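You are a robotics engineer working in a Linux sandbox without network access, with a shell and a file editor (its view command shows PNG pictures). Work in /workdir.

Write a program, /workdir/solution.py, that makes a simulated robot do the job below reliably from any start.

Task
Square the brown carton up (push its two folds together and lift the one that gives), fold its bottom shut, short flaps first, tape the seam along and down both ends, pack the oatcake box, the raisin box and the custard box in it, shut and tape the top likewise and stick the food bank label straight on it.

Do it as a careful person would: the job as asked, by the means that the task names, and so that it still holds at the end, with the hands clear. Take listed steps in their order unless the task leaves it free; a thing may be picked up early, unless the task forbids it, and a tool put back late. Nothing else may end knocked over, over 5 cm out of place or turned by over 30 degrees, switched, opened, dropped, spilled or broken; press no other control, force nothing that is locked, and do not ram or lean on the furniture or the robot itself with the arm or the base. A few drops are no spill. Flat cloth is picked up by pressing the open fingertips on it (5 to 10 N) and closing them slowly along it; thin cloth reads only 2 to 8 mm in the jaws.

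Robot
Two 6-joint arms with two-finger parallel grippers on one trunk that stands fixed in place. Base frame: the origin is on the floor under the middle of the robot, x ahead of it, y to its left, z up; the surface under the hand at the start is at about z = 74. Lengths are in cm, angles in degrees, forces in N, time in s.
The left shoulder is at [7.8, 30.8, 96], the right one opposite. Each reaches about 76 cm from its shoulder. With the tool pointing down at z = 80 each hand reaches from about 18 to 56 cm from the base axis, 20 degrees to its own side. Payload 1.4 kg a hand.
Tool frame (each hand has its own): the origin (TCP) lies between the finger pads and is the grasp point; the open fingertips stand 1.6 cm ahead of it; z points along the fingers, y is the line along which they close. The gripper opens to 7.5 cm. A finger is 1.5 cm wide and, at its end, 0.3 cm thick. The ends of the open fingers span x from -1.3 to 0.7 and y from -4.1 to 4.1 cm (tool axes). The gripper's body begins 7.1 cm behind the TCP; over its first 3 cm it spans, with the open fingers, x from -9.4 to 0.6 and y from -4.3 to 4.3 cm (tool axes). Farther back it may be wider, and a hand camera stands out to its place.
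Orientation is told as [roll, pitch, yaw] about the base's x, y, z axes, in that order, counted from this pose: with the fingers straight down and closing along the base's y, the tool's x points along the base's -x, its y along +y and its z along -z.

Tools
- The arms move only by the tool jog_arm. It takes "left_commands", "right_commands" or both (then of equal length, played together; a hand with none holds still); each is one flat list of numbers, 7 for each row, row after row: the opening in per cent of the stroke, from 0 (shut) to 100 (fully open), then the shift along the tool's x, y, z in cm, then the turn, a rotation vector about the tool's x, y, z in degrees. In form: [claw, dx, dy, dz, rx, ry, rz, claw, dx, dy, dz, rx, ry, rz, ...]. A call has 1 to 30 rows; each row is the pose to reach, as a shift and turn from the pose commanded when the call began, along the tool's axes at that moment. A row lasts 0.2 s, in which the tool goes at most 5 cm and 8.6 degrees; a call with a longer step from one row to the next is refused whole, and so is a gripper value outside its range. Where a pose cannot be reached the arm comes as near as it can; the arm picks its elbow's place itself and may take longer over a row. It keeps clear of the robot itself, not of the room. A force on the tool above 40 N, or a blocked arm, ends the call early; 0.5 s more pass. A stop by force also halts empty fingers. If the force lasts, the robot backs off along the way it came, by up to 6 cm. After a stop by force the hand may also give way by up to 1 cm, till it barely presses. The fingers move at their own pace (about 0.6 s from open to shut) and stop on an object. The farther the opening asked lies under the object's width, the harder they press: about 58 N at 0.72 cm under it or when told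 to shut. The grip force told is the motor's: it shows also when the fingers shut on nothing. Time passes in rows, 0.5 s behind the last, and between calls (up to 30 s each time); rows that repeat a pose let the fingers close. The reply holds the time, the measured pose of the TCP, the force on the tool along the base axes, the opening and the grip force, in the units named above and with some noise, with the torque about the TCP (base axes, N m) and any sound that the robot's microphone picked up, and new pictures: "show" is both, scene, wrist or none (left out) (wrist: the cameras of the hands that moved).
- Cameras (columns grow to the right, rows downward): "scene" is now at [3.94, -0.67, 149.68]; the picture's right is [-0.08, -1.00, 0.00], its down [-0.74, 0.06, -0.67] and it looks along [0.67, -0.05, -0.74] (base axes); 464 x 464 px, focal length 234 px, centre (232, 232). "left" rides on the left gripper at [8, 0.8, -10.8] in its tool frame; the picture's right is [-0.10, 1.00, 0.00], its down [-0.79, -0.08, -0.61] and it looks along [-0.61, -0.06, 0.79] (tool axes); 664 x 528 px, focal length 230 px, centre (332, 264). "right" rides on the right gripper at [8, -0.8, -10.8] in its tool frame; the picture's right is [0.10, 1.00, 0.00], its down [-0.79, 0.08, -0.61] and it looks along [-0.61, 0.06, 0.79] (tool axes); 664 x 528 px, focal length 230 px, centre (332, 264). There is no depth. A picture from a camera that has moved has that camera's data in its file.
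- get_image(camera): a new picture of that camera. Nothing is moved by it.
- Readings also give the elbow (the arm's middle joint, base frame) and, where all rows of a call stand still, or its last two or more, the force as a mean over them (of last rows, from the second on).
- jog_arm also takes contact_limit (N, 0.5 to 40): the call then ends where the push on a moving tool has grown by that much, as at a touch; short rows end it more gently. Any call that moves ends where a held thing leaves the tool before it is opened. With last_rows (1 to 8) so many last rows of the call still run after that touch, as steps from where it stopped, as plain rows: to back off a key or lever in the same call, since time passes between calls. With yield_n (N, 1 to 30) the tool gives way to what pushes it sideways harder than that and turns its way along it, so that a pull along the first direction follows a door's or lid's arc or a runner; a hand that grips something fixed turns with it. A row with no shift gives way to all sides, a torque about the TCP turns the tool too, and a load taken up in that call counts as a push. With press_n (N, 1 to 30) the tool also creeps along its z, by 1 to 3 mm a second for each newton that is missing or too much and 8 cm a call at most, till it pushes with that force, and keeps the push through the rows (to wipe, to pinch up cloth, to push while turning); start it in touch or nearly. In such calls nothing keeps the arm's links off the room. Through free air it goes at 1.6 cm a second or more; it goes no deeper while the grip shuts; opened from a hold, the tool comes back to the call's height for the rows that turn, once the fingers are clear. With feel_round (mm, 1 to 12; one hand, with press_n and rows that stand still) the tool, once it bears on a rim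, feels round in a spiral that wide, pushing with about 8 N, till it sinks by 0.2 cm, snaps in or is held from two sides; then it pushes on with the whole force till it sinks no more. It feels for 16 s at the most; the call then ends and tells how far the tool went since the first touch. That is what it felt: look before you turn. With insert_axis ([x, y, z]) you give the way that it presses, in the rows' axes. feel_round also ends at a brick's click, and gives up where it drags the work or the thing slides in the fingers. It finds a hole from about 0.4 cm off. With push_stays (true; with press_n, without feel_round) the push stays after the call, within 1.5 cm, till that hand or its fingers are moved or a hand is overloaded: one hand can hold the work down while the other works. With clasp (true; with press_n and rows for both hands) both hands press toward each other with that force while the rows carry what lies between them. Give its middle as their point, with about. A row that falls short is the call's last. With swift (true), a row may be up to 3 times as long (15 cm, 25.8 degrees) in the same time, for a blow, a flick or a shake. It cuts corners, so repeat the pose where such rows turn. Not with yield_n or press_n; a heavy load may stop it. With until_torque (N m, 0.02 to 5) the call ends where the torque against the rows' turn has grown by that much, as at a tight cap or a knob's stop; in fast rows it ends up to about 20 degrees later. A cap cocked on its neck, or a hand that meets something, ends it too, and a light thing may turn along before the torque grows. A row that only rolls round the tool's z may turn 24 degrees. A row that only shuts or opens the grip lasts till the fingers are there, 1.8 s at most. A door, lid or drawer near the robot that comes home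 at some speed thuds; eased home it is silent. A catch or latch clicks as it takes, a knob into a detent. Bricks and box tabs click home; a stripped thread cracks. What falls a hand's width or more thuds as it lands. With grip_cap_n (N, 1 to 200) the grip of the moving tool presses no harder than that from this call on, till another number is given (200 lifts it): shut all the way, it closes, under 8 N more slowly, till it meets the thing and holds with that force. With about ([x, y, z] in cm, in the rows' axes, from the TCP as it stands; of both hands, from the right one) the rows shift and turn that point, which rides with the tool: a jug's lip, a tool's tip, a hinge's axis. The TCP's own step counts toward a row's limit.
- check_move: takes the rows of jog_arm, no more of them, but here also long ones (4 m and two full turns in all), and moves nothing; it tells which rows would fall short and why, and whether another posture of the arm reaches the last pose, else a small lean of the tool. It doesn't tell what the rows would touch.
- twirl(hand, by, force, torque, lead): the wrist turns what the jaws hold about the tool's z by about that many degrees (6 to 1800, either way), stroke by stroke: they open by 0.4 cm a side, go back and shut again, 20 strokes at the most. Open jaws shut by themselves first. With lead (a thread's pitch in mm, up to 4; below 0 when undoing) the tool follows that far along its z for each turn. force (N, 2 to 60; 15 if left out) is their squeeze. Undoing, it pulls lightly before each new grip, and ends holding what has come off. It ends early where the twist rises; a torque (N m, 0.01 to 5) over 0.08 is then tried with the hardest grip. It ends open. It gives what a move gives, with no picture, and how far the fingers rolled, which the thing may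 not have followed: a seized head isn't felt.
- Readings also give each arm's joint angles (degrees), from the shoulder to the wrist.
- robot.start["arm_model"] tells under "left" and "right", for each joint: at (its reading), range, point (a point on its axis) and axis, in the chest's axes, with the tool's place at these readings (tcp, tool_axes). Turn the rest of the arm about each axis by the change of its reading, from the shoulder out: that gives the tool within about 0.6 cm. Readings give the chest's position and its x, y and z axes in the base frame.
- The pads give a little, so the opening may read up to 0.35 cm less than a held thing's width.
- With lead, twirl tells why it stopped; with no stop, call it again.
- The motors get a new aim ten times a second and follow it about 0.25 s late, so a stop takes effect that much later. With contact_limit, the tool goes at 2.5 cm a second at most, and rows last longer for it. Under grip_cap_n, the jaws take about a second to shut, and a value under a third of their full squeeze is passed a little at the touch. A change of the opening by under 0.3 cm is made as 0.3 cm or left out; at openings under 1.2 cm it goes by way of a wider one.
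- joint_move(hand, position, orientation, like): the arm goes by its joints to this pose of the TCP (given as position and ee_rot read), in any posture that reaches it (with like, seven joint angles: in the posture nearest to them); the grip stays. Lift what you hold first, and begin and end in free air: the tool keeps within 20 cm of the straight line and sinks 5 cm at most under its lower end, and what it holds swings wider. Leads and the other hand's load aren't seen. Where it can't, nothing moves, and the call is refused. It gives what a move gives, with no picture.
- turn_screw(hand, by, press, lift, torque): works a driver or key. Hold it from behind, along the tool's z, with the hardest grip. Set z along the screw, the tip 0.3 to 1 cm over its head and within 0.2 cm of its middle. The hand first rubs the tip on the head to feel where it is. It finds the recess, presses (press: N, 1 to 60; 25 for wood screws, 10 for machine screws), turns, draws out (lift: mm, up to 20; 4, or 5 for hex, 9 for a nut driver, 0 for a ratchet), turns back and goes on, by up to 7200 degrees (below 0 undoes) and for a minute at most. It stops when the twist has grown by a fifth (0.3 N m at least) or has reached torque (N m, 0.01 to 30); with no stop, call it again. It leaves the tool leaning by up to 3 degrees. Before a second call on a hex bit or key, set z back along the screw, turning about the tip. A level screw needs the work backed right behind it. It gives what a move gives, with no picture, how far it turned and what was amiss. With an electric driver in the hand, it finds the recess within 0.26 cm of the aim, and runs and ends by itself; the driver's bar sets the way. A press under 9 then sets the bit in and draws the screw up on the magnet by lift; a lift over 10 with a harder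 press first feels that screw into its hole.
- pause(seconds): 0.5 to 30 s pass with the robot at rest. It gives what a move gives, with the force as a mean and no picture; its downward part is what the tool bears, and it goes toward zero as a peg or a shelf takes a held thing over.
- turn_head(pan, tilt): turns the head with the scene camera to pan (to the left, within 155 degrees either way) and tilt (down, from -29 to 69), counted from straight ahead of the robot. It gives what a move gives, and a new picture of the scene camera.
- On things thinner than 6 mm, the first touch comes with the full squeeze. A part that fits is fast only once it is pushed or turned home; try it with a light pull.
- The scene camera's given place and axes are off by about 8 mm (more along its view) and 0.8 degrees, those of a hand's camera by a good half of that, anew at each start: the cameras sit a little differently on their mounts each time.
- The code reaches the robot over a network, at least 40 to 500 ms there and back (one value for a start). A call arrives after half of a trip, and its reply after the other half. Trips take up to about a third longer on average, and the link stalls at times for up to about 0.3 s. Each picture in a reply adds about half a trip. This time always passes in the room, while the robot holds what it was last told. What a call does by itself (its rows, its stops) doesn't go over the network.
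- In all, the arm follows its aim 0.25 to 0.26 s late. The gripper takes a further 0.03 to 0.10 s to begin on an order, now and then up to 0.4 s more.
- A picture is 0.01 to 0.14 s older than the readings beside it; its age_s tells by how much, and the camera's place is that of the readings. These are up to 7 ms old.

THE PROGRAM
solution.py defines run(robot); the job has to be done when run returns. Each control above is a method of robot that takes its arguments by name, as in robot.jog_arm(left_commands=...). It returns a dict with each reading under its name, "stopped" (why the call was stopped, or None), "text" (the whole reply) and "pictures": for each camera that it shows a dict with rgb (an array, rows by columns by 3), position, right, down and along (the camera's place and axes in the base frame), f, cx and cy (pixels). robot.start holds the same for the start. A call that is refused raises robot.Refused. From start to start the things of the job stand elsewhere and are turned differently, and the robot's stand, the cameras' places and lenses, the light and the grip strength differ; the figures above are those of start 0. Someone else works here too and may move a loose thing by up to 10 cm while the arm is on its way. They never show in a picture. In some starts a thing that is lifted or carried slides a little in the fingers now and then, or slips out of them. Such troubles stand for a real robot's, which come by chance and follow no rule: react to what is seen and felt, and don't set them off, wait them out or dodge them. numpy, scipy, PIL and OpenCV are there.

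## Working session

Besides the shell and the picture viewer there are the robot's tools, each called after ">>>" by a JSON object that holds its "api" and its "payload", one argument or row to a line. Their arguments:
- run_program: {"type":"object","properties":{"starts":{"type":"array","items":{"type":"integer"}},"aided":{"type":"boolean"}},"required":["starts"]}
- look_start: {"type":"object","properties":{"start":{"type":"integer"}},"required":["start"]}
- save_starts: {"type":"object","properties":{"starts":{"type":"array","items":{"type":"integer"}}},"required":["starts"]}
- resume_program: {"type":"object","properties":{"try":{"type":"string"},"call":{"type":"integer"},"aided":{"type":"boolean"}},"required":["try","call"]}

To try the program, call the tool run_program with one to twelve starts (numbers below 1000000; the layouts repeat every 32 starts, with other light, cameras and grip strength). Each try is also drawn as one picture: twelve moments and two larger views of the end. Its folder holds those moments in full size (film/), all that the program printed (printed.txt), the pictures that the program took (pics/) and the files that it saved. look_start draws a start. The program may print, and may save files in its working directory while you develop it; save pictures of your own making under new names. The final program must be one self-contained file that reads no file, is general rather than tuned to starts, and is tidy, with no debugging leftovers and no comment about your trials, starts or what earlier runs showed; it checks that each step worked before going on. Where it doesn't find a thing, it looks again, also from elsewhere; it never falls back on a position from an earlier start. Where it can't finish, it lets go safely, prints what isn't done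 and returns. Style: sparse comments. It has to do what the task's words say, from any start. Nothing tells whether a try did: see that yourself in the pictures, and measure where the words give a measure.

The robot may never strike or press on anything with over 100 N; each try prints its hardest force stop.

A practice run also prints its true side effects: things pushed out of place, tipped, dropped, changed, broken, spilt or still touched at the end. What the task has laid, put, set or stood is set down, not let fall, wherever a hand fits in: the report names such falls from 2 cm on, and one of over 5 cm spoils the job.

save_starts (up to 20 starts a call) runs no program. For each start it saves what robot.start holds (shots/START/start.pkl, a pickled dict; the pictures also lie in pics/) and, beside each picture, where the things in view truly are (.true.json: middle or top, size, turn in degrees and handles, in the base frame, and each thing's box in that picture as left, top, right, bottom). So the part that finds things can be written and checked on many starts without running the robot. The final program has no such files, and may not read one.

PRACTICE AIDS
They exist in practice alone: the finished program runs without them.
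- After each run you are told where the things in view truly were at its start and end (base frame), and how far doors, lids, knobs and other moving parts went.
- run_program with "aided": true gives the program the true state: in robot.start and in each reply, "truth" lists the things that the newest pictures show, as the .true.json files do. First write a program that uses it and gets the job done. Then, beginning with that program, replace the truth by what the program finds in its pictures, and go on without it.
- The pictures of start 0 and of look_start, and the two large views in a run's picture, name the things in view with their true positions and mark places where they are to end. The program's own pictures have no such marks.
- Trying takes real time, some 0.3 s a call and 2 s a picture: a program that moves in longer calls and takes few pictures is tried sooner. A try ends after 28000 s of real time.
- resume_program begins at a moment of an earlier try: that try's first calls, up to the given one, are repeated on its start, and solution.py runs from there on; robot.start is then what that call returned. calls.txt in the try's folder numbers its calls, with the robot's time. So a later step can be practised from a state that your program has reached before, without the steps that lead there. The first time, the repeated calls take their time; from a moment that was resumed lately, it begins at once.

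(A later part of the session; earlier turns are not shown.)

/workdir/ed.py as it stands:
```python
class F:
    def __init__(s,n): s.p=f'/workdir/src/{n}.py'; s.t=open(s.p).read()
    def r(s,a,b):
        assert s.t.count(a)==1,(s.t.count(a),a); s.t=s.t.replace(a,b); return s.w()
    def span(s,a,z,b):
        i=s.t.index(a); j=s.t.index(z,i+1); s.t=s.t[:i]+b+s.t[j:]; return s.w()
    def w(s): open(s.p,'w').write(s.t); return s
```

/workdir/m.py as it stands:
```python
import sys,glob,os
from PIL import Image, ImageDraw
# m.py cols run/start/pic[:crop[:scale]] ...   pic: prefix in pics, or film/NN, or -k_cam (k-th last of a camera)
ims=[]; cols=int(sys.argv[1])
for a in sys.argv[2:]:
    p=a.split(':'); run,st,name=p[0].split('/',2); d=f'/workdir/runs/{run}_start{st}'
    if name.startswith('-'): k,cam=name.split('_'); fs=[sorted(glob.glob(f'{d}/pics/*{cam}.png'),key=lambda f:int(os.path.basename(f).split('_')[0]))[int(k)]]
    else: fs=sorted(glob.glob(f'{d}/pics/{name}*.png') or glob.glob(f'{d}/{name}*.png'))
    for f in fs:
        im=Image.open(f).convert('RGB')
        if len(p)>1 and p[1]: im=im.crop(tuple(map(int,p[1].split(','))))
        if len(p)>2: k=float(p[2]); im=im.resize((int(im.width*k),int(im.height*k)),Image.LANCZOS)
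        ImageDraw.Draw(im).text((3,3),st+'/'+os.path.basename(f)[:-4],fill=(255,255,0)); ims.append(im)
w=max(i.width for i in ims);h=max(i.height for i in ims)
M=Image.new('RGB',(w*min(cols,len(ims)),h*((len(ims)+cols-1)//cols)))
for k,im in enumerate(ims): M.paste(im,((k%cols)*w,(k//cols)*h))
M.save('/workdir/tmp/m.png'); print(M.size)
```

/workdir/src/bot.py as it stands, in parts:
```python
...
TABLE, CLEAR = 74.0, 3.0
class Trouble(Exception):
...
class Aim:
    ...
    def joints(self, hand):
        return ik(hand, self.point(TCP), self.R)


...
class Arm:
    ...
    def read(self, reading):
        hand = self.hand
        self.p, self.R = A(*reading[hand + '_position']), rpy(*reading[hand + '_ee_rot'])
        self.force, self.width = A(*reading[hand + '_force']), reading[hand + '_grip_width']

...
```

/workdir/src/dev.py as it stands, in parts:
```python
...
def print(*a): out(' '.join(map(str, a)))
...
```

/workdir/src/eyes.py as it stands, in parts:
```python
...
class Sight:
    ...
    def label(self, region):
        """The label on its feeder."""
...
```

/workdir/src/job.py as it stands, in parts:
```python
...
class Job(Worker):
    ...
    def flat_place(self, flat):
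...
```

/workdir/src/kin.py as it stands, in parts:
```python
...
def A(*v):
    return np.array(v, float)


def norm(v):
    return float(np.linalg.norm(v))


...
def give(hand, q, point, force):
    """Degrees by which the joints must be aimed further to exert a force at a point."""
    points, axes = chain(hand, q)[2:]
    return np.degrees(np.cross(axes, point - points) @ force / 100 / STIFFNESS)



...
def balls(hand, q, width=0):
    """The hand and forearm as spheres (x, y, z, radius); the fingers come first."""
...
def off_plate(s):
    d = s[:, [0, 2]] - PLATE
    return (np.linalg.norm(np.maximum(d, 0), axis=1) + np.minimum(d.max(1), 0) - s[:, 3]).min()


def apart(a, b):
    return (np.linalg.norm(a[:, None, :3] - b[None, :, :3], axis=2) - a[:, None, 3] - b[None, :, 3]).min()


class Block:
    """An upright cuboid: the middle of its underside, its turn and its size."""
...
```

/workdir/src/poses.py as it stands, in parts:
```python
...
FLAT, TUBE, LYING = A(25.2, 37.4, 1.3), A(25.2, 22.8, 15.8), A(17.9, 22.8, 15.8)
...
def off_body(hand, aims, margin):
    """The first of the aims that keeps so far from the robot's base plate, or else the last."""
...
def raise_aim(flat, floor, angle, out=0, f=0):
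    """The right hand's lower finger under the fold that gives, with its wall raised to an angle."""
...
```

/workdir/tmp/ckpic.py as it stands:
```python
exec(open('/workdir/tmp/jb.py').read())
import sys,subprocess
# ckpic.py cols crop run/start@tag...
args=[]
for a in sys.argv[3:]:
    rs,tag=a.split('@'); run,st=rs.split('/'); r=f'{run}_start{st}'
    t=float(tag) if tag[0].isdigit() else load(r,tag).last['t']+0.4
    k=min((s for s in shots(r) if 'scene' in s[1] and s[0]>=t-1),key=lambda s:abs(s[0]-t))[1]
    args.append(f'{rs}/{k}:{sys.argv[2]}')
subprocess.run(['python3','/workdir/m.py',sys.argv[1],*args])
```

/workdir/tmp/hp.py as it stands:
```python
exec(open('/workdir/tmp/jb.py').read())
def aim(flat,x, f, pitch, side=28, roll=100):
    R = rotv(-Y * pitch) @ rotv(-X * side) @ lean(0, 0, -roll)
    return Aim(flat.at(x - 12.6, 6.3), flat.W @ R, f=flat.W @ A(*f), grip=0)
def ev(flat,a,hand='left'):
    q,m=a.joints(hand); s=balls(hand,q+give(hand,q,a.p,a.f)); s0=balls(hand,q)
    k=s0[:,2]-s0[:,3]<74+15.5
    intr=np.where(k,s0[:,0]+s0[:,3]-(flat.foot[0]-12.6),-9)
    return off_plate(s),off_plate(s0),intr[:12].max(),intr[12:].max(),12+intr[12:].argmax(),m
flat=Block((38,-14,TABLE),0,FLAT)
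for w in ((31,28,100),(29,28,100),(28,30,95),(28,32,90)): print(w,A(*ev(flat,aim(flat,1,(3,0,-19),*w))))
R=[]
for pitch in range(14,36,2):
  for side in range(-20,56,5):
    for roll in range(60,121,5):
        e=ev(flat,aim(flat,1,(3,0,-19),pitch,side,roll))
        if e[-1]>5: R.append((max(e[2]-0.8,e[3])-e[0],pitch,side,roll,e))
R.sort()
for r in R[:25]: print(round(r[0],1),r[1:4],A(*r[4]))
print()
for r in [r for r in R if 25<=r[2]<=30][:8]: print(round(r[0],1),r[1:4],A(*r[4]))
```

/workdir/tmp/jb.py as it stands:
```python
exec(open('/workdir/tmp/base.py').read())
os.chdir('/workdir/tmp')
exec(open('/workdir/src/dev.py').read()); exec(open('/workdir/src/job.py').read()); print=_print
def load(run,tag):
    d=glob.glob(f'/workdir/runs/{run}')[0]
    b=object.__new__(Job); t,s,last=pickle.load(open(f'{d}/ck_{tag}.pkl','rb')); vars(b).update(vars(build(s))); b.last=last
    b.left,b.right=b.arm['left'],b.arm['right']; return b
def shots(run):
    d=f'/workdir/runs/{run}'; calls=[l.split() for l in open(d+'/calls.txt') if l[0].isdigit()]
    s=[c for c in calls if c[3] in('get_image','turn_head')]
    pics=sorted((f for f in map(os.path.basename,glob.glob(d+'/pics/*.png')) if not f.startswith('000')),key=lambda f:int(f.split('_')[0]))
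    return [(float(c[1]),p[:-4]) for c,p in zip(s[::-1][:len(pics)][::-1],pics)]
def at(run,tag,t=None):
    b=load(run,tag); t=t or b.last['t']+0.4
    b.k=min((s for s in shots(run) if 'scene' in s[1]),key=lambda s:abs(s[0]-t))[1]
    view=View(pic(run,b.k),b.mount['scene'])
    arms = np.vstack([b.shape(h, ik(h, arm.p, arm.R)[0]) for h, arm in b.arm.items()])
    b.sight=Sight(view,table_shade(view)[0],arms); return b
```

```bash
cd /workdir && for s in 49 113 145 89; do echo == $s; grep "^\[feeder" runs/150_start$s/full.txt | sed 's/.*foo\[\([0-9.]*\),.*t[0-9]* \([0-9.-]*\) \([0-9.]*\) .e.*/\1\/\2\/\3/' | tr '\n' ' '; echo; sed -n '/== room/,/== square/p' runs/150_start$s/full.txt | grep -v "^\[survey\|^\[unmoved" | cut -c1-150 | head -$([ $s = 89 ] && echo 12 || echo 22); done
```

```text
== 49
54.4/0.64/7 54.4/0.65/7 54.4/0.68/9 54.4/0.71/9 54.4/0.75/11 54.4/0.80/13 54.4/0.82/15 54.4/0.87/17 54.4/0.94/19 55.0/1.61/19 55.8/2.31/19 56.1/2.66/19 56.6/3.10/19 57.0/3.49/19 57.2/3.70/19 57.7/4.21/19 57.7/4.22/19 58.3/4.88/19 
== room 125.7
[carton t126] [32.1 -20.5] 1.10 h1.3 a1 fit1.00 
[lay t126] [38. -14. 74.] 5 0.14 -4.36 
[carton t145] [38. -14.3] 5.20 h1.3 a5 fit1.00 
[lay t145] [38. -14. 74.] 5 0.14 0.15 
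  ! t157 left hand out of reach, approached as far as the arm can: row 4 (row 4: the arm would meet the robot's body; short by 0.6 cm and 1.0 degrees)
[pin t162] 1.53 1.03 Le[0.3 -1.1 0.7] Re[-0.  0.  0.9] lw=2
[pin t168] 0.72 0.36 Le[-0. -0.5 0. ] Re[-0.  0.  0.9] lw=2
[pinned t171] [3.  0.3 -19. ] Le[-0.1 -0.7 -0.6] Re[-0.  0.  0.9] lw=2
[carton t171] [38.6 -14.8] 4.90 h1.3 a5 fit0.97 Le[-0.1 -0.7 -0.6] Re[-0.  0.  0.9] lw=2
[under t174] -1.10 Le[-0.1 -0.7 -0.6] Re[0.2 -0.9 -0.1] lw=3
[raised t179] Le[-0.1 -0.8 -0.8] Re[-0.  1.3 0.1] lw=3
[carton t179] [39.2 -8.4] 8.20 h1.3 a8 fit0.97 Le[-0.1 -0.8 -0.8] Re[-0.  1.3 0.1] lw=3
square_up: the fold did not come up
[align t183] left [-0.4 0.5 0.3] [-0.9 -2. -0.4] Le[0.2 -0.9 0.3] Re[-0.  1.3 0.1] lw=3
[align t184] left [-0.2 0.1 -0.3] [-0.4 -0.7 -0.1] Le[-0. -0.4 0.9] Re[-0.  1.3 0.1] lw=3
[carton t191] [39.2 -7.9] 7.50 h1.3 a8 fit0.99 
[lay t191] [38. -14. 74.] 5 0.14 -4.80 
[carton t209] [38.1 -14.2] 3.00 h1.3 a3 fit1.00 
[lay t209] [38. -14. 74.] 5 0.14 0.24 
  ! t221 left hand out of reach, approached as far as the arm can: row 5 (row 5: the arm would meet the robot's body; short by 1.0 cm and 2.0 degrees)
[pin t226] 1.04 0.25 Le[-0.1 -0.3 -0.1] Re[-0.1 0.  0.9] lw=2
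== 113
54.4/0.20/7 54.4/0.22/9 54.4/0.26/11 54.4/0.35/13 54.4/0.38/15 54.4/0.42/15 54.4/0.45/17 54.9/1.02/17 54.9/1.04/17 54.9/1.07/19 55.7/1.79/19 56.4/2.52/19 57.1/3.12/19 57.1/3.17/19 57.7/3.75/19 57.7/3.81/19 58.4/4.49/19 
== room 139.4
[carton t139] [32.4 -20.4] 1.50 h1.3 a2 fit0.99 
[lay t139] [38.5 -14.  74. ] 5 0.55 -4.36 
[carton t160] [39.1 -13.9] 5.20 h1.3 a5 fit0.99 
[lay t160] [38. -4. 74.] -5 0.48 -3.14 
[carton t179] [37.9 -4.3] -5.20 h1.3 a-5 fit0.99 
[lay t179] [38.5 -14.  74. ] 5 0.57 0.44 
[pin t197] 0.48 0.26 Le[-0.3 0.2 -0.1] Re[-0.1 -0.  1.1] lw=2
[pinned t200] [3.  -0.3 -19. ] Le[-0.6 -0.1 -0.5] Re[-0.1 -0.  1.1] lw=2
[carton t200] [38.1 -4.8] -5.60 h1.3 a-6 fit0.97 Le[-0.6 -0.1 -0.5] Re[-0.1 -0.  1.1] lw=2
[under t203] -1.26 Le[-0.6 -0.1 -0.5] Re[-0.1 -0.7 -0. ] lw=2
[raised t208] Le[-0.5 -0.2 -0.7] Re[0.4 1.5 0.7] lw=2
[carton t208] [39.6 -1.3] -5.20 h1.3 a-5 fit0.97 Le[-0.5 -0.2 -0.7] Re[0.4 1.5 0.7] lw=2
square_up: the fold did not come up
  ! t211 left hand out of reach, approached as far as the arm can: row 10 (row 10: the arm would meet the robot's body; short by 0.4 cm and 0.0 degree
[align t211] left [-1.3 -0.3 6.2] [0.6 0.4 0.4] Le[1.3 0.1 -5.7] Re[0.4 1.5 0.7] lw=2
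[align t212] left [-0.2 -0.3 0.5] [-0.  0.7 0.6] Le[0.2 -0.  0.1] Re[0.4 1.5 0.7] lw=2
[carton t219] [39.3 -0.8] -6.00 h1.3 a-6 fit0.99 
[lay t219] [38. -4. 74.] -5 0.48 -4.00 
[carton t236] [38.2 -4.2] -4.50 h1.3 a-4 fit0.99 
[lay t236] [38.5 -14.  74. ] 5 0.54 0.39 
[pin t254] 0.45 0.27 Le[-0.3 0.2 -0.1] Re[-0.2 0.  1.1] lw=2
== 145
54.4/0.10/9 54.4/0.14/9 54.4/0.18/11 54.4/0.24/13 54.4/0.27/15 54.4/0.34/17 54.9/0.87/17 54.9/0.88/17 55.2/1.16/17 55.6/1.56/17 55.6/1.59/19 56.3/2.27/19 57.0/3.00/19 57.6/3.61/19 57.7/3.68/19 58.2/4.20/19 
== room 139.1
[carton t139] [32.7 -20.5] 1.50 h1.3 a2 fit0.99 
[lay t139] [39. -14. 74.] 5 0.68 -4.08 
[carton t164] [39. -14.7] 4.90 h1.3 a5 fit0.99 
[lay t164] [39. -14. 74.] 5 0.68 0.51 
[pin t185] 0.57 0.22 Le[-0.4 0.2 -0.2] Re[-0.  0.1 0.9] lw=2
[pinned t189] [3.  0.3 -19. ] Le[-0.6 0.1 -0.7] Re[-0.  0.1 0.9] lw=2
[carton t189] [39.9 -15.5] 3.00 h1.3 a3 fit0.97 Le[-0.6 0.1 -0.7] Re[-0.  0.1 0.9] lw=2
[under t193] -1.34 Le[-0.6 0.1 -0.7] Re[0.1 -0.7 -0.1] lw=2
[raised t198] Le[-0.4 0.1 -0.9] Re[-0.5 1.9 0.3] lw=2
[carton t198] [40.9 -13.5] 1.10 h1.3 a1 fit0.95 Le[-0.4 0.1 -0.9] Re[-0.5 1.9 0.3] lw=2
square_up: the fold did not come up
[carton t211] [40.5 -12.5] -1.10 h1.3 a-1 fit0.99 
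[lay t211] [39. -14. 74.] 5 0.68 -4.28 
[carton t233] [39.3 -13.8] 6.40 h1.3 a6 fit0.99 
[lay t233] [39. -14. 74.] 5 0.68 0.49 
[pin t254] 0.54 0.21 Le[-0.4 0.2 -0.1] Re[0.1 0.1 0.9] lw=2
[pinned t257] [3.  0.3 -19. ] Le[-0.5 0.1 -0.6] Re[0.1 0.1 0.9] lw=2
[carton t257] [40.4 -14.5] 4.90 h1.3 a5 fit0.97 Le[-0.5 0.1 -0.6] Re[0.1 0.1 0.9] lw=2
[under t261] -1.22 Le[-0.5 0.1 -0.6] Re[0.3 -0.8 -0.1] lw=2
[raised t266] Le[-0.4 0. -0.9] Re[-1.1 -0.8 -1. ] bbf=6 lw=3
square_up: lost sight of the carton
== 89
57.3/0.07/9 57.3/0.10/11 57.3/0.18/11 57.3/0.25/13 57.3/0.31/15 57.4/0.38/17 57.7/0.73/17 58.1/1.15/17 58.3/1.39/17 58.5/1.58/17 58.9/2.00/17 59.3/2.38/17 59.6/2.63/17 60.1/3.10/17 60.2/3.23/17 60.7/3.73/17 60.8/3.84/17 61.3/4.34/17 
== room 100.6
[carton t101] [34.1 -13.8] 1.90 h1.3 a2 fit0.99 
[lay t101] [41. -4. 74.] 0 1.08 -3.33 
[carton t122] [40.7 -4.9] 1.50 h1.3 a2 fit0.99 
[lay t122] [41. -4. 74.] 0 1.08 0.82 
[pin t141] 0.55 0.26 Le[-0.5 0.1 -0.1] Re[-0.1 0.  0.5] lw=2
[pinned t144] [3.  0.1 -19. ] Le[-0.8 -0. -1. ] Re[-0.1 0.  0.5] lw=2
[carton t144] [42. -5.3] -0.70 h1.3 a-1 fit0.99 Le[-0.8 -0. -1. ] Re[-0.1 0.  0.5] lw=2
[under t146] -1.23 Le[-0.8 -0. -1. ] Re[0.1 -0.8 -0.1] lw=3
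[raised t151] Le[-0.3 0.7 -1. ] Re[-0.7 0.7 0.1] fbf=-3 lw=57
[carton t151] [42.2 3.2] 3.10 h15.8 a64 fit0.98 Le[-0.3 0.7 -1. ] Re[-0.7 0.7 0.1] fbf=-3 lw=57
[bent t156] 139 Le[-0.3 0.7 -1. ] Re[-0.5 0.9 0.3] lw=135
```

```bash
cd /workdir && cat > tmp/hp2.py <<'E'
exec(open('/workdir/tmp/hp.py').read().split("for w in")[0])
for y in (-8,-4,0):
  flat=Block((38.3,y,TABLE),0,FLAT)
  rs=[balls('right',raise_aim(flat,0.2,a).joints('right')[0],7.5) for a in (60,90,120,140,152)]
  for w in ((31,28,100),(29,-20,95),(27,-20,93),(27,-20,85),(30,-28,95),(28,-28,90),(28,-28,83),(26,-28,90),(28,-35,90)):
    a=aim(flat,1,(3,0,-19),*w); q=a.joints('left')[0]
    feel=next((p for p in range(26,0,-2) if ev(flat,aim(flat,-1.6,(0,0,-11),p,*w[1:]))[0]>.9),0)
    print(y,w,A(*ev(flat,a)),'apart',round(min(apart(balls('left',q),r) for r in rs),1),'feel',feel,q,give('left',q,a.p,a.f))
E
python3 tmp/hp2.py; grep -n "^LIMITS" src/kin.py
```

```text
-8 (31, 28, 100) [-3.4 -1.   1.3  0.4 14.  32.7] apart 6.5 feel 0 [ 68.2  31.4 142.3 -32.3 104.4 -44.7] [-0.7  4.6  2.6 12.5 -4.   2.1]
-8 (29, -20, 95) [ 0.1 -0.3  1.4  1.7 20.  22.8] apart 5.6 feel 12 [ 73.   60.3  78.5  54.6 122.4 -12.9] [ -0.7   4.5   1.3 -11.1  -8.6   1.5]
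-8 (27, -20, 93) [ 0.8  0.3  1.5  2.1 20.  22.3] apart 5.2 feel 14 [ 72.3  60.2  77.8  55.2 120.7 -12.3] [ -0.7   4.6   1.3 -11.2  -8.1   1.4]
-8 (27, -20, 85) [ 0.7  0.9  1.7  3.  20.  22. ] apart 4.7 feel 14 [ 71.6  60.   77.3  55.5 120.8  -5. ] [ -0.7   4.6   1.4 -11.2  -7.6   1.6]
-8 (30, -28, 95) [ 0.8  0.2  1.5  2.3 20.  12.6] apart 4.0 feel 14 [ 73.1  70.2  62.6  70.  124.   -7.2] [ -0.7   4.5   1.1 -14.6  -8.    1.5]
-8 (28, -28, 90) [ 1.1  0.9  1.8  3.1 20.  12.1] apart 3.4 feel 16 [ 72.2  70.   61.7  70.6 122.6  -4.1] [ -0.7   4.6   1.1 -14.7  -7.4   1.6]
-8 (28, -28, 83) [ 0.2  0.5  2.2  3.8 20.  12. ] apart 3.1 feel 14 [ 71.7  69.8  61.4  70.8 122.8   2.3] [ -0.7   4.6   1.1 -14.7  -7.1   1.8]
-8 (26, -28, 90) [ 1.6  1.4  1.9  3.2 20.  11.8] apart 3.1 feel 16 [ 71.7  70.   61.1  71.1 121.   -5.5] [ -0.7   4.6   1.1 -14.8  -7.1   1.4]
-8 (28, -35, 90) [ 1.1  1.5  2.1  3.7 20.   1.3] apart 3.3 feel 16 [ 71.9  81.4  42.4  86.7 122.9   0.1] [ -0.7   4.6   1.  -17.5  -6.5   1.6]
-4 (31, 28, 100) [-3.6 -1.   1.3  0.4 14.  23.7] apart 6.2 feel 0 [ 64.9  28.3 151.3 -38.8 102.3 -47.4] [-0.6  4.1  2.2 12.8 -3.6  2.1]
-4 (29, -20, 95) [ 0.1 -0.3  1.4  1.7 20.  34.6] apart 5.7 feel 12 [ 71.4  53.2  93.3  45.7 122.8 -14.8] [ -0.6   4.    1.1 -10.7  -8.9   1.5]
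-4 (27, -20, 93) [ 0.7  0.3  1.5  2.1 20.  34.1] apart 5.3 feel 14 [ 70.5  53.1  92.7  46.4 121.1 -14.2] [ -0.6   4.1   1.1 -10.8  -8.4   1.4]
-4 (27, -20, 85) [ 0.7  0.9  1.7  3.  20.  33.7] apart 4.7 feel 14 [ 69.8  52.8  92.3  46.6 121.2  -7.1] [ -0.6   4.1   1.1 -10.9  -7.9   1.6]
-4 (30, -28, 95) [ 0.8  0.2  1.5  2.3 20.  24.4] apart 4.0 feel 14 [ 71.5  61.7  80.6  59.5 124.6  -9. ] [ -0.6   4.    0.8 -14.2  -8.4   1.5]
-4 (28, -28, 90) [ 1.1  0.9  1.8  3.1 20.  23.9] apart 3.5 feel 16 [ 70.6  61.4  79.9  60.  123.2  -5.9] [ -0.6   4.1   0.8 -14.3  -7.8   1.6]
-4 (28, -28, 83) [ 0.1  0.5  2.2  3.8 20.  23.7] apart 3.2 feel 14 [ 70.   61.2  79.6  60.2 123.4   0.4] [ -0.6   4.1   0.8 -14.4  -7.5   1.8]
-4 (26, -28, 90) [ 1.6  1.4  1.9  3.2 20.  23.5] apart 3.2 feel 16 [ 70.   61.4  79.4  60.5 121.6  -7.3] [ -0.6   4.1   0.8 -14.4  -7.5   1.4]
-4 (28, -35, 90) [ 1.1  1.5  2.1  3.7 20.  15.2] apart 3.3 feel 16 [ 70.3  69.8  67.   72.8 123.7  -1.5] [ -0.6   4.1   0.6 -17.2  -6.9   1.6]
0 (31, 28, 100) [-3.4 -1.   1.3  0.4 14.  15.2] apart 5.9 feel 0 [ 60.4  26.  159.8 -45.7  99.4 -50.9] [-0.5  3.7  1.9 13.2 -3.   2.1]
0 (29, -20, 95) [ 0.  -0.3  1.4  1.7 20.  46.4] apart 5.8 feel 12 [ 69.3  47.3 106.1  37.6 123.2 -17.2] [ -0.5   3.6   0.8 -10.2  -9.3   1.5]
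0 (27, -20, 93) [ 0.7  0.3  1.5  2.1 20.  45.8] apart 5.3 feel 14 [ 68.4  47.  105.5  38.4 121.5 -16.6] [ -0.5   3.6   0.8 -10.4  -8.8   1.4]
0 (27, -20, 85) [ 0.7  0.9  1.7  3.  20.  45.4] apart 4.7 feel 14 [ 67.7  46.7 105.1  38.6 121.6  -9.5] [ -0.5   3.6   0.8 -10.4  -8.3   1.6]
0 (30, -28, 95) [ 0.8  0.2  1.5  2.3 20.  36.1] apart 4.1 feel 14 [ 69.6  55.1  95.1  50.4 125.3 -11.1] [ -0.5   3.6   0.5 -13.8  -8.8   1.5]
0 (28, -28, 90) [ 1.1  0.9  1.8  3.1 20.  35.5] apart 3.5 feel 16 [ 68.6  54.7  94.4  51.  123.9  -8.1] [ -0.5   3.6   0.5 -13.9  -8.3   1.6]
0 (28, -28, 83) [ 0.2  0.5  2.2  3.8 20.  35.3] apart 3.3 feel 14 [ 67.9  54.5  94.1  51.2 124.1  -1.8] [ -0.5   3.6   0.6 -13.9  -7.9   1.8]
0 (26, -28, 90) [ 1.6  1.4  1.9  3.2 20.  35.1] apart 3.3 feel 16 [ 68.   54.6  93.9  51.6 122.3  -9.5] [ -0.5   3.6   0.5 -14.   -7.9   1.4]
0 (28, -35, 90) [ 1.1  1.5  2.1  3.7 20.  25.4] apart 3.3 feel 18 [ 68.4  62.1  83.8  62.6 124.6  -3.5] [ -0.5   3.6   0.3 -16.8  -7.4   1.6]
74:LIMITS = np.array([[-148, 173], [-88, 118], [28, 175], [-88, 88], [2, 178], [-118, 118]], float)
```

```bash
cd /workdir && cat > tmp/hp2.py <<'E'
exec(open('/workdir/tmp/hp.py').read().split("for w in")[0])
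flat=Block((38.3,-6,TABLE),0,FLAT)
for side in (-14,-20,-26):
  for pitch in (26,29):
    print(side,pitch,' | '.join(f"r{roll} {A(*ev(flat,aim(flat,1,(3,0,-19),pitch,side,roll)))[:5]}" for roll in (98,104,110)))
E
python3 tmp/hp2.py; for r in 148_start49 150_start113 150_start145; do ls runs/$r/film | tr '\n' ' '; echo; done;  python3 tmp/ckpic.py 3 150,130,330,310:3 150/113@200 150/113@208 150/145@198
```

```text
-14 26 r98 [ 0.1  0.1  1.4  1.3 14. ] | r104 [-0.4 -0.3  1.4  1.2 14. ] | r110 [-0.8 -0.7  1.4  1.1 14. ]
-14 29 r98 [-0.7 -0.7  1.4  0.8 14. ] | r104 [-1.1 -1.2  1.4  0.7 14. ] | r110 [-1.5 -1.6  1.4  0.6 14. ]
-20 26 r98 [ 0.6  0.2  1.4  1.6 20. ] | r104 [ 0.2 -0.2  1.4  1.4 14. ] | r110 [-0.2 -0.6  1.4  1.3 14. ]
-20 29 r98 [-0.1 -0.5  1.4  1.3 20. ] | r104 [-0.5 -1.   1.4  0.9 14. ] | r110 [-0.9 -1.4  1.4  0.8 14. ]
-26 26 r98 [ 1.3  0.6  1.5  2.1 20. ] | r104 [ 0.8  0.2  1.4  1.6 14. ] | r110 [ 0.4 -0.2  1.4  1.5 14. ]
-26 29 r98 [ 0.6 -0.   1.4  1.9 20. ] | r104 [ 0.2 -0.4  1.4  1.2 14. ] | r110 [-0.3 -0.8  1.4  1.1 14. ]
00_0s.png 01_17s.png 02_57s.png 03_85s.png 04_117s.png 05_169s.png 06_199s.png 07_266s.png 08_293s.png 09_321s.png 10_357s.png 11_366s.png 
00_0s.png 01_18s.png 02_51s.png 03_91s.png 04_120s.png 05_149s.png 06_188s.png 07_227s.png 08_282s.png 09_315s.png 10_364s.png 11_370s.png 
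00_0s.png 01_18s.png 02_49s.png 03_84s.png 04_113s.png 05_151s.png 06_198s.png 07_244s.png 08_289s.png 09_325s.png 10_358s.png 11_370s.png 
(1620, 540)
```

View /workdir/tmp/m.png

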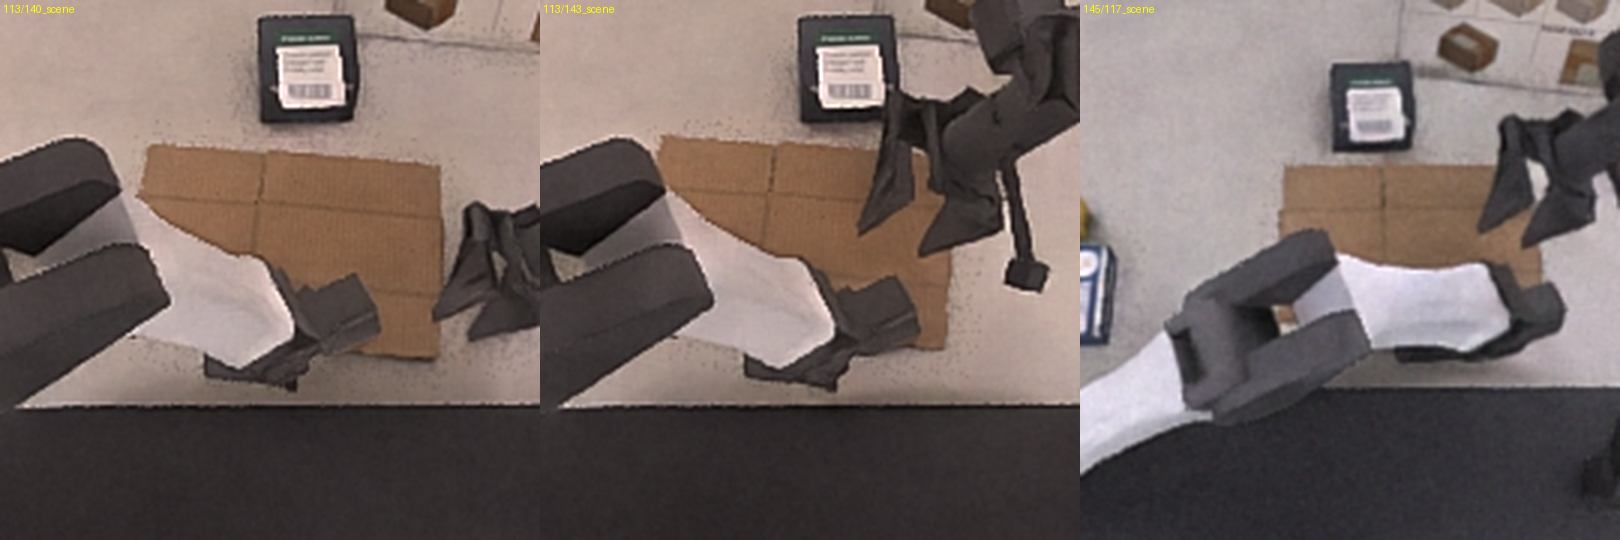

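```bash
cd /workdir && python3 - <<'E'
from ed import F
F('poses').span("    holds = [aim(1, (3, 0, -19)","\n\ndef raise_aim","""    leans = (31,), (29,), (28, 30, 95), (28, 32, 90), (30, -26), (28, -26), (26, -26)
    hold = off_body('left', [aim(1, (3, 0, -19), *way) for way in leans], 0.8)
    side = 28 if hold.R[1, 2] < 0 else -28
    return off_body('left', [aim(-1.6, (0, 0, -11), pitch, side) for pitch in range(26, 0, -2)], 0.9), hold
""")
F('poses').r("""        return off_plate(balls(hand, q + give(hand, q, aim.p, aim.f), (aim.grip or 0) * 0.075))
""","""        return min(off_plate(balls(hand, q + bent, (aim.grip or 0) * 0.075)) for bent in (0, give(hand, q, aim.p, aim.f)))
""")
E
python3 mk.py 150_start145@room until=square tries=1 loud=lay,pin,pinned,carton,raised
```

```text
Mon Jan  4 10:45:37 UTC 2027
resume 150_start145 call ['74', '139.1', 's', 'jog_arm'] 139.1
undefined: set()
```

>>> {"api": "resume_program", "payload": {
  "try": "150_start145",
  "call": 74,
  "aided": true
}}

```text
start 145: the program ran to its end; ended at 208 s after 25 calls; force stops 0; side effects: none; picture: runs/151_start145/film.png
truly, at the start (base frame, cm): brown carton middle [32.6, -13.0, 74.2], turned -89.0 degrees; oatcake box middle [25.5, 7.2, 76.0], turned -102.0 degrees; brown carton inside top [28.1, -13.1, 81.8], turned -89.0 degrees; raisin box middle [37.7, 6.2, 75.8], turned -94.0 degrees; custard box middle [53.7, 10.7, 76.1], turned 171.0 degrees; food bank label middle [54.4, -7.9, 81.5], turned -88.0 degrees; brown carton left wall middle [32.5, -9.5, 74.8], turned to 2.0 degrees (shut 90.0, open 0.0); brown carton left bottom flap middle [24.0, -9.6, 74.8], turned to 0.0 degrees (shut 90.0, open 0.0); brown carton front bottom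 flap middle [23.7, -13.1, 74.2], turned to 0.0 degrees (shut 90.0, open 0.0); brown carton back wall middle [32.8, -28.0, 75.1], turned to 178.0 degrees (shut 90.0, open 0.0); brown carton back bottom flap middle [24.0, -28.1, 75.1], turned to 0.0 degrees (shut 90.0, open 0.0); brown carton left top flap middle [41.0, -9.3, 74.8], turned to 0.0 degrees (shut 90.0, open 0.0); brown carton front top flap middle [41.5, -12.8, 74.2], turned to 0.0 degrees (shut 90.0, open 0.0); brown carton back top flap middle [41.7, -27.8, 75.1], turned to 0.0 degrees (shut 90.0, open 0.0); label feeder middle [57.0, -7.8, 77.7], turned -88.0 degrees
truly, at the end (base frame, cm): brown carton middle [42.3, 2.7, 78.0], turned -94.0 degrees; oatcake box middle [31.4, 31.6, 76.0], turned 2.0 degrees; brown carton inside top [35.6, 3.1, 83.8], turned -94.0 degrees; raisin box middle [43.2, 39.1, 75.8], turned -88.0 degrees; custard box middle [31.2, 40.1, 76.1], turned -177.0 degrees; food bank label middle [58.2, -7.8, 81.5], turned -88.0 degrees; brown carton front bottom flap middle [33.9, 3.2, 75.3], turned to 1.7 degrees (shut 90.0, open 0.0); brown carton back bottom flap middle [32.7, -11.8, 76.0], turned to -0.4 degrees (shut 90.0, open 0.0); brown carton left bottom flap middle [34.3, 6.7, 76.0], turned to -1.2 degrees (shut 90.0, open 0.0); brown carton right bottom flap middle [33.0, -15.3, 75.6], turned to 0.7 degrees (shut 90.0, open 0.0); brown carton back wall middle [41.1, -12.3, 78.9], turned to 178.0 degrees (shut 90.0, open 0.0); brown carton right wall middle [41.1, -15.8, 78.2], turned to 2.0 degrees (shut 90.0, open 0.0); brown carton left wall middle [42.3, 6.2, 78.6], turned to 2.0 degrees (shut 90.0, open 0.0); brown carton back top flap middle [49.5, -12.8, 81.7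], turned to 0.2 degrees (shut 90.0, open 0.0); brown carton front top flap middle [50.7, 2.2, 80.9], turned to 1.4 degrees (shut 90.0, open 0.0); brown carton left top flap middle [50.3, 5.7, 81.4], turned to -1.2 degrees (shut 90.0, open 0.0)
truly, parts that move: brown carton left wall turns from 90 (shut) to 0 (open) degrees: 2 at the start, 2 to 2.8 on the way, 2 at the end; brown carton left bottom flap turns from 90 (shut) to 0 (open) degrees: 0 at the start, -1.2 to 0.4 on the way, -1.2 at the end; brown carton front bottom flap turns from 90 (shut) to 0 (open) degrees: 0 at the start, 0 to 1.7 on the way, 1.7 at the end; brown carton back wall turns from 90 (shut) to 0 (open) degrees: 178 at the start, 177.2 to 178 on the way, 178 at the end; brown carton back bottom flap turns from 90 (shut) to 0 (open) degrees: 0 at the start, -0.4 to 0 on the way, -0.4 at the end; brown carton left top flap turns from 90 (shut) to 0 (open) degrees: 0 at the start, -1.2 to 0 on the way, -1.2 at the end; brown carton front top flap turns from 90 (shut) to 0 (open) degrees: 0 at the start, 0 to 1.4 on the way, 1.4 at the end; brown carton back top flap turns from 90 (shut) to 0 (open) degrees: 0 at the start, 0 to 0.2 on the way, 0.2 at the end
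[carton t139] [32.7 -20.6] 1.50 h1.3 a2 fit0.99 
[lay t139] [38.5 -8. 74. ] 0 0.58 -4.05 
[carton t164] [38.5 -9.1] 2.20 h1.3 a2 fit0.99 
[lay t164] [38.5 -8. 74. ] 0 0.58 0.42 
[pin t185] 0.58 0.22 Le[-0.2 -0.3 -0.3] Re[-0. 0. 1.] lw=2
[pinned t187] [3.  0.1 -19. ] Le[-0.3 -0.3 -0.3] Re[-0. 0. 1.] lw=2
[carton t187] [39.8 -9.6] 0.70 h1.3 a1 fit0.98 Le[-0.3 -0.3 -0.3] Re[-0. 0. 1.] lw=2
[raised t196] Le[-0.4 -0.5 -0.6] Re[-0.2 1.8 0.6] fbf=2 lw=2
[carton t196] [47.7 -4.3] -2.60 h1.3 a-3 fit0.93 Le[-0.4 -0.5 -0.6] Re[-0.2 1.8 0.6] fbf=2 lw=2
square_up: the fold did not come up
  ! t200 left hand out of reach, approached as far as the arm can: row 14 (row 14: the arm would meet the robot's body; short by 0.6 cm and 0.0 degrees)
TROUBLE square the fold did not come up 203.3
END square 203.3
```

```bash
cd /workdir && cat > tmp/hp2.py <<'E'
exec(open('/workdir/tmp/hp.py').read().split("for w in")[0])
np.set_printoptions(precision=2)
flat=Block((38.3,-6,TABLE),0,FLAT)
for w in ((26,28,100),(31,28,100),(28,32,90),(4,28,100),(27,14,95),(24,0,93),(14,-28,100),(26,-26,100),(26,-26,80)):
    a=aim(flat,1,(3,0,-19),*w)
    print(w,[a.R@A(x,y,0) for x in (-.75,.75) for y in (-.3,.3)])
E
python3 tmp/hp2.py; python3 m.py 2 151/145/$(ls runs/151_start145/pics | grep scene.png | tail -4 | head -1 | cut -d. -f1):150,130,330,310:3 151/145/$(ls runs/151_start145/pics | grep scene.png | tail -3 | head -1 | cut -d. -f1):150,130,330,310:3; ls runs/151_start145/film
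```

```text
(26, 28, 100) [array([-0.52, -0.61,  0.1 ]), array([-0.01, -0.7 ,  0.41]), array([ 0.01,  0.7 , -0.41]), array([ 0.52,  0.61, -0.1 ])]
(31, 28, 100) [array([-0.53, -0.61,  0.06]), array([-0.05, -0.7 ,  0.4 ]), array([ 0.05,  0.7 , -0.4 ]), array([ 0.53,  0.61, -0.06])]
(28, 32, 90) [array([-0.45, -0.64,  0.21]), array([ 0.08, -0.64,  0.49]), array([-0.08,  0.64, -0.49]), array([ 0.45,  0.64, -0.21])]
(4, 28, 100) [array([-0.45, -0.61,  0.29]), array([ 0.14, -0.7 ,  0.38]), array([-0.14,  0.7 , -0.38]), array([ 0.45,  0.61, -0.29])]
(27, 14, 95) [array([-0.4 , -0.7 , -0.01]), array([ 0.12, -0.75,  0.27]), array([-0.12,  0.75, -0.27]), array([0.4 , 0.7 , 0.01])]
(24, 0, 93) [array([-0.31, -0.73, -0.14]), array([ 0.24, -0.76,  0.11]), array([-0.24,  0.76, -0.11]), array([0.31, 0.73, 0.14])]
(14, -28, 100) [array([-0.34, -0.61, -0.42]), array([ 0.25, -0.7 , -0.32]), array([-0.25,  0.7 ,  0.32]), array([0.34, 0.61, 0.42])]
(26, -26, 100) [array([-0.25, -0.62, -0.46]), array([ 0.3 , -0.71, -0.24]), array([-0.3 ,  0.71,  0.24]), array([0.25, 0.62, 0.46])]
(26, -26, 80) [array([ 0.  , -0.71, -0.38]), array([ 0.51, -0.62, -0.08]), array([-0.51,  0.62,  0.08]), array([-0.  ,  0.71,  0.38])]
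(1080, 540)
00_0s.png
01_18s.png
02_37s.png
03_55s.png
04_76s.png
05_99s.png
06_125s.png
07_140s.png
08_159s.png
09_175s.png
10_196s.png
11_208s.png
```

```bash
cd /workdir && sed -n '/== room/,/== square/p' runs/147_start81/full.txt | grep -v "^\[survey\|^\[unmoved" | cut -c1-150 | sed -n 8,22p; python3 - <<'E'
from ed import F
F('poses').span("    leans = (31,)","\n\ndef raise_aim","""    holds = [aim(1, (3, 0, -19), *way) for way in ((31,), (29,), (28, 30, 95), (28, 32, 90), (26, 32, 90))]
    return off_body('left', [aim(-1.6, (0, 0, -11), pitch) for pitch in range(26, 0, -2)], 0.9), off_body('left', holds, 0.8)
""")
F('poses').r("""        return min(off_plate(balls(hand, q + bent, (aim.grip or 0) * 0.075)) for bent in (0, give(hand, q, aim.p, aim.f)))
""","""        return off_plate(balls(hand, q + give(hand, q, aim.p, aim.f), (aim.grip or 0) * 0.075))
""")
E
cat > src/x.py <<'E'
Job.opening_slack = lambda s, flat: 2 - 2 * norm((flat.foot[:2] - A(40.7, -17.5)) * A(1, .5)) - abs(flat.yaw) / 6
Job.flat_place = lambda s, flat: (2, Block((40.7, -17.5, TABLE), 0, FLAT))
_sp = spacing
def spacing(a, b): return _sp(a, b) + 3
E
python3 mk.py 150_start145@room x until=square tries=1 loud=lay,pin,pinned,carton,raised,bent
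```

```text
[carton t204] [38.9 -6.1] -4.50 h1.3 a-4 fit0.99 
  ! t215 left hand out of reach, approached as far as the arm can: row 3 (row 3: the arm would meet the robot's body; short by 0.6 cm and 1.0 degrees)
[pin t220] 1.46 1.15 Le[1. -1.7 0.8] Re[-0.1 0.  1.1] lw=2
[pin t228] 0.75 0.07 Le[0.1 -0.7 -0.3] Re[-0.1 0.  1.1] lw=2
[pin t236] 0.80 0.07 Le[0.1 -0.6 -0.3] Re[-0.1 0.  1.1] lw=2
[pin t243] 0.67 0.37 Le[0.2 -1.1 0.1] Re[-0.1 0.  1.1] lw=2
[pinned t245] [3.  -0.2 -19. ] Le[-0.3 -0.9 -0.2] Re[-0. -0. 1.] lw=2
[carton t245] [41.4 -7.2] -9.00 h1.3 a-9 fit0.98 Le[-0.3 -0.9 -0.2] Re[-0. -0. 1.] lw=2
[under t249] -1.28 Le[-0.3 -0.9 -0.2] Re[-0.1 -0.7 -0.1] lw=3
[raised t254] Le[0.4 -0.8 0. ] Re[-1.3 -2.8 -1.5] bbf=-4 btf=9 fbf=-16 ftf=4 lw=35
[carton t254] [45.4 1.3] -4.90 h15.8 a21 fit0.95 Le[0.4 -0.8 0. ] Re[-1.3 -2.8 -1.5] bbf=-4 btf=9 fbf=-16 ftf=4 lw=35
square_up: the fold did not come up
[align t259] left [-0.7 0.9 -0.4] [-3.4 -3.6 0.8] Le[0.8 -1.2 1. ] Re[-0.4 1. -0.2] fbf=-2 lw=17
[align t260] left [0.1 -0.2 0.5] [0.3 0.2 0.3] Le[-0. -0. -0.] Re[-0.4 1. -0.2] fbf=-2 lw=17
[carton t269] [45.1 7.7] -8.20 h15.8 a25 fit0.96 
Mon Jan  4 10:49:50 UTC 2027
resume 150_start145 call ['74', '139.1', 's', 'jog_arm'] 139.1
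undefined: set()
```

>>> {"api": "resume_program", "payload": {
  "try": "150_start145",
  "call": 74,
  "aided": true
}}

```text
start 145: the program ran to its end; ended at 242 s after 34 calls; force stops 0; side effects: none; picture: runs/152_start145/film.png
truly, at the start (base frame, cm): brown carton middle [32.6, -13.0, 74.2], turned -89.0 degrees; oatcake box middle [25.5, 7.2, 76.0], turned -102.0 degrees; brown carton inside top [28.1, -13.1, 81.8], turned -89.0 degrees; raisin box middle [37.7, 6.2, 75.8], turned -94.0 degrees; custard box middle [53.7, 10.7, 76.1], turned 171.0 degrees; food bank label middle [54.4, -7.9, 81.5], turned -88.0 degrees; brown carton left wall middle [32.5, -9.5, 74.8], turned to 2.0 degrees (shut 90.0, open 0.0); brown carton left bottom flap middle [24.0, -9.6, 74.8], turned to 0.0 degrees (shut 90.0, open 0.0); brown carton front bottom flap middle [23.7, -13.1, 74.2], turned to 0.0 degrees (shut 90.0, open 0.0); brown carton back wall middle [32.8, -28.0, 75.1], turned to 178.0 degrees (shut 90.0, open 0.0); brown carton back bottom flap middle [24.0, -28.1, 75.1], turned to 0.0 degrees (shut 90.0, open 0.0); brown carton left top flap middle [41.0, -9.3, 74.8], turned to 0.0 degrees (shut 90.0, open 0.0); brown carton front top flap middle [41.5, -12.8, 74.2], turned to 0.0 degrees (shut 90.0, open 0.0); brown carton back top flap middle [41.7, -27.8, 75.1], turned to 0.0 degrees (shut 90.0, open 0.0); label feeder middle [57.0, -7.8, 77.7], turned -88.0 degrees
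truly, at the end (base frame, cm): oatcake box middle [31.4, 31.6, 76.0], turned 2.0 degrees; raisin box middle [43.2, 39.1, 75.8], turned -88.0 degrees; custard box middle [31.2, 40.1, 76.1], turned -177.0 degrees; brown carton right bottom flap middle [34.8, -20.0, 81.9], turned to 1.4 degrees (shut 90.0, open 0.0); red tape gun middle [42.3, -56.1, 76.9], turned 12.0 degrees; brown carton right wall middle [43.3, -19.7, 81.9], turned to 89.6 degrees (shut 90.0, open 0.0)
truly, parts that move: brown carton left wall turns from 90 (shut) to 0 (open) degrees: 2 at the start, 2 to 135 on the way, 89.6 at the end; brown carton left bottom flap turns from 90 (shut) to 0 (open) degrees: 0 at the start, 0 to 7.3 on the way, 0.1 at the end; brown carton front bottom flap turns from 90 (shut) to 0 (open) degrees: 0 at the start, -2.4 to 0.1 on the way, -0 at the end; brown carton back wall turns from 90 (shut) to 0 (open) degrees: 178 at the start, 45 to 178 on the way, 90.4 at the end; brown carton back bottom flap turns from 90 (shut) to 0 (open) degrees: 0 at the start, -1.3 to 0 on the way, -1.2 at the end; brown carton left top flap turns from 90 (shut) to 0 (open) degrees: 0 at the start, 0 to 4.3 on the way, 0.9 at the end; brown carton front top flap turns from 90 (shut) to 0 (open) degrees: 0 at the start, -0.5 to 1.3 on the way, 1.3 at the end; brown carton back top flap turns from 90 (shut) to 0 (open) degrees: 0 at the start, 0 to 0 on the way, 0 at the end
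[carton t139] [32.7 -20.5] 1.50 h1.3 a2 fit0.99 
[lay t139] [40.7 -17.5 74. ] 0 2 -14.48 
[carton t159] [41. -17.7] 0.40 h1.3 a0 fit0.99 
[lay t159] [40.7 -17.5 74. ] 0 2 1.34 
[pin t176] 0.48 0.18 Le[-0.4 0.2 -0.2] Re[-0.  0.1 0.9] lw=2
[pinned t178] [3.  0. -19.] Le[-0.7 0.7 -0.5] Re[-0.  0.1 0.9] lw=2
[carton t178] [41.9 -17.9] -2.20 h1.3 a-2 fit0.99 Le[-0.7 0.7 -0.5] Re[-0.  0.1 0.9] lw=2
[raised t187] Le[-0.1 1.1 -0.5] Re[-1. -0.1 -0.6] lbf=7 ltf=4 lw=53
[carton t187] [43. -9.2] 1.60 h15.8 a56 fit0.99 Le[-0.1 1.1 -0.5] Re[-1. -0.1 -0.6] lbf=7 ltf=4 lw=53
[bent t193] 139 Le[0.  1.2 -0.5] Re[-0.3 0.9 0.1] lw=134
[carton t205] [43.5 -8.7] 1.90 h15.8 a86 fit1.00 Le[0.1 1.2 -0.5] Re[-0.1 -0.1 -0.4] lw=85
[bent t211] 146.08 Le[0.1 1.2 -0.5] Re[-0.2 0.2 1.2] lw=135
[carton t224] [43.5 -8.5] 2.60 h15.8 a90 fit0.99 Le[0.1 1.2 -0.5] Re[-0.2 -0.2 -0.3] 
[carton t237] [43.3 -8.6] 2.60 h15.8 a90 fit0.99 
END square 236.8
```

```bash
cd /workdir && python3 mk.py 152_start145@square x until=upend tries=1 loud=carton; tail -3 runs/152_start145/calls.txt; ls runs/152_start145/film
```

```text
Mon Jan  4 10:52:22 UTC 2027
resume 152_start145 call ['105', '236.8', 's', 'jog_arm'] 236.8
undefined: set()
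106 237.3 s get_image
107 238.3 s get_image
108 241.7 s turn_head
00_135s.png
01_140s.png
02_146s.png
03_159s.png
04_176s.png
05_178s.png
06_202s.png
07_206s.png
08_224s.png
09_237s.png
10_238s.png
11_242s.png
```

View /workdir/runs/152_start145/film.png

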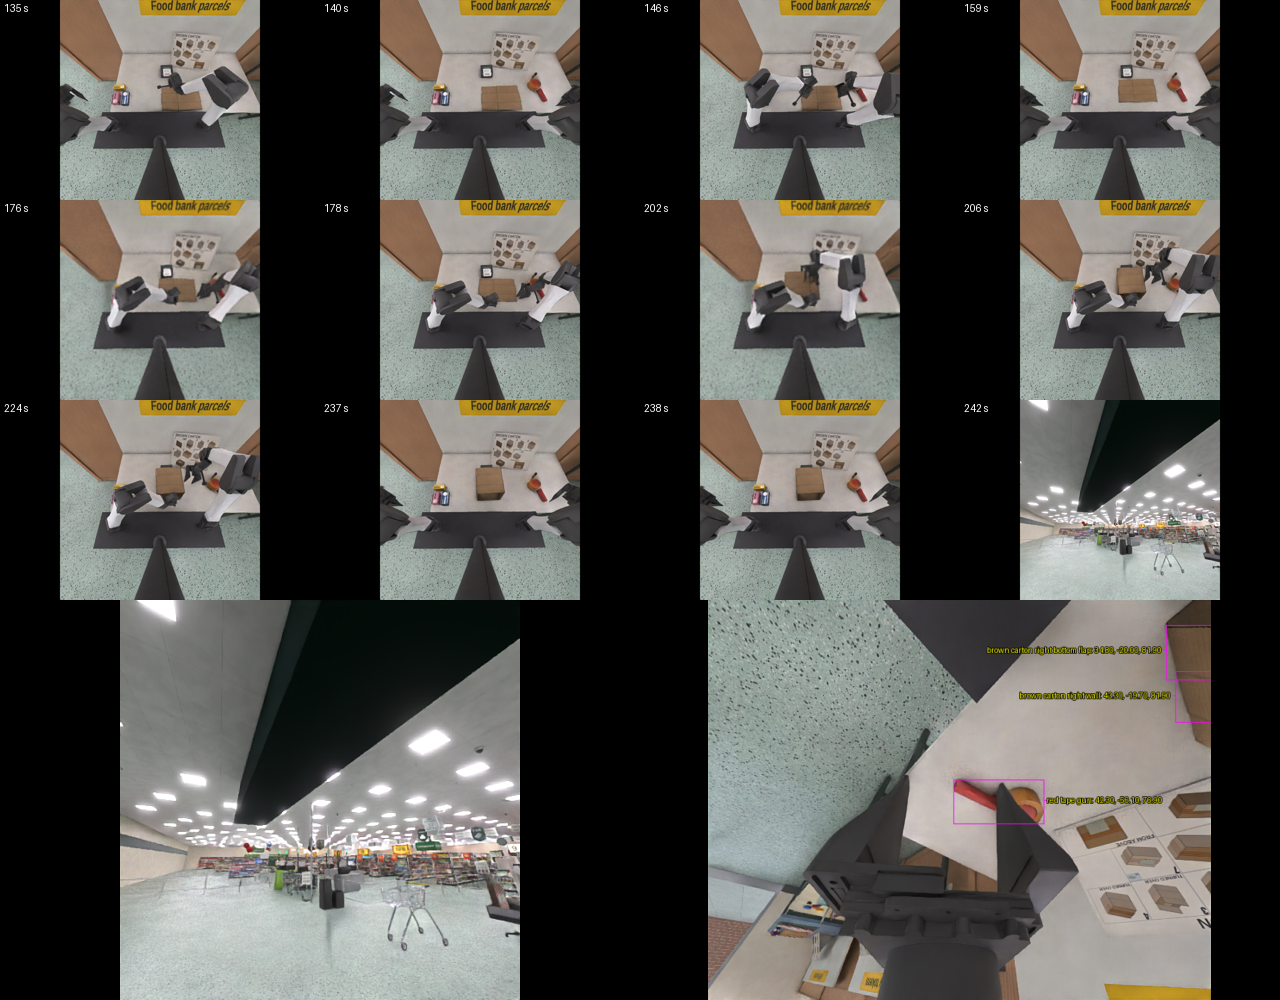

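```bash
cd /workdir && python3 - <<'E'
from ed import F
F('job').r("""        room = min(spacing(b, swept) - 0.9 * (name == 'feeder') for name, b in self.things.items() if name != 'carton')
        room = min(room, flat.at(-14, 6)[0]""","""        rooms = {name: spacing(b, swept) for name, b in self.things.items() if name != 'carton'}
        if self.label.foot[1] > flat.at(12.6, 8.5)[1]:
            # Only a short flap comes near, and the label's free end yields to it.
            rooms['feeder'] = max(rooms['feeder'], min(rooms['feeder'] + 1.8, 0.6))
        room = min(*rooms.values(), flat.at(-14, 6)[0]""")
F('job').r("(flat.foot[0] - 35.6) / 5, (flat.foot[1] + 19) / 2)","(flat.foot[1] + 19.5) / 2)")
F('job').r("""        if angle < 35 and spacing(flat, self.things['feeder']) < -0.5:
            raise Trouble('the carton slid under the label')
""","")
E
cat > tmp/fp.py <<'E'
exec(open('/workdir/tmp/jb.py').read())
for r in ('150_start113','150_start49','150_start145','150_start89','147_start66','147_start72','147_start84','147_start74'):
    b=load(r,'room'); s,p=b.flat_place(b.things['carton']); print(r,b.label.foot,round(s,2),p.foot,p.yaw,round(spacing(p,b.things['feeder']),1))
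E
python3 tmp/fp.py; python3 mk.py until=upend tries=3
```

```text
150_start113 [58.2 -7.6 74. ] 0.6 [ 39.5 -14.   74. ] -10 -1.0
150_start49 [57.3 -7.8 74. ] 0.6 [ 39.5 -14.   74. ] -10 -1.0
150_start145 [58.9 -7.7 74. ] 0.6 [ 39.5 -14.   74. ] -10 -1.0
150_start89 [61.6  0.2 74. ] 1.04 [40.5 -8.  74. ] -5 1.6
147_start66 [61.4 -0.  74. ] 1.15 [ 41. -16.  74.] 0 2.1
147_start72 [63.   8.8 74. ] 1.04 [40.5 -8.  74. ] -5 2.2
147_start84 [63.3  5.5 74. ] 1.16 [44. -6. 74.] 20 2.8
147_start74 [64.4  5.1 74. ] 1.25 [ 44. -14.  74.] 5 3.2
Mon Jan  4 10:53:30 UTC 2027
undefined: set()
```

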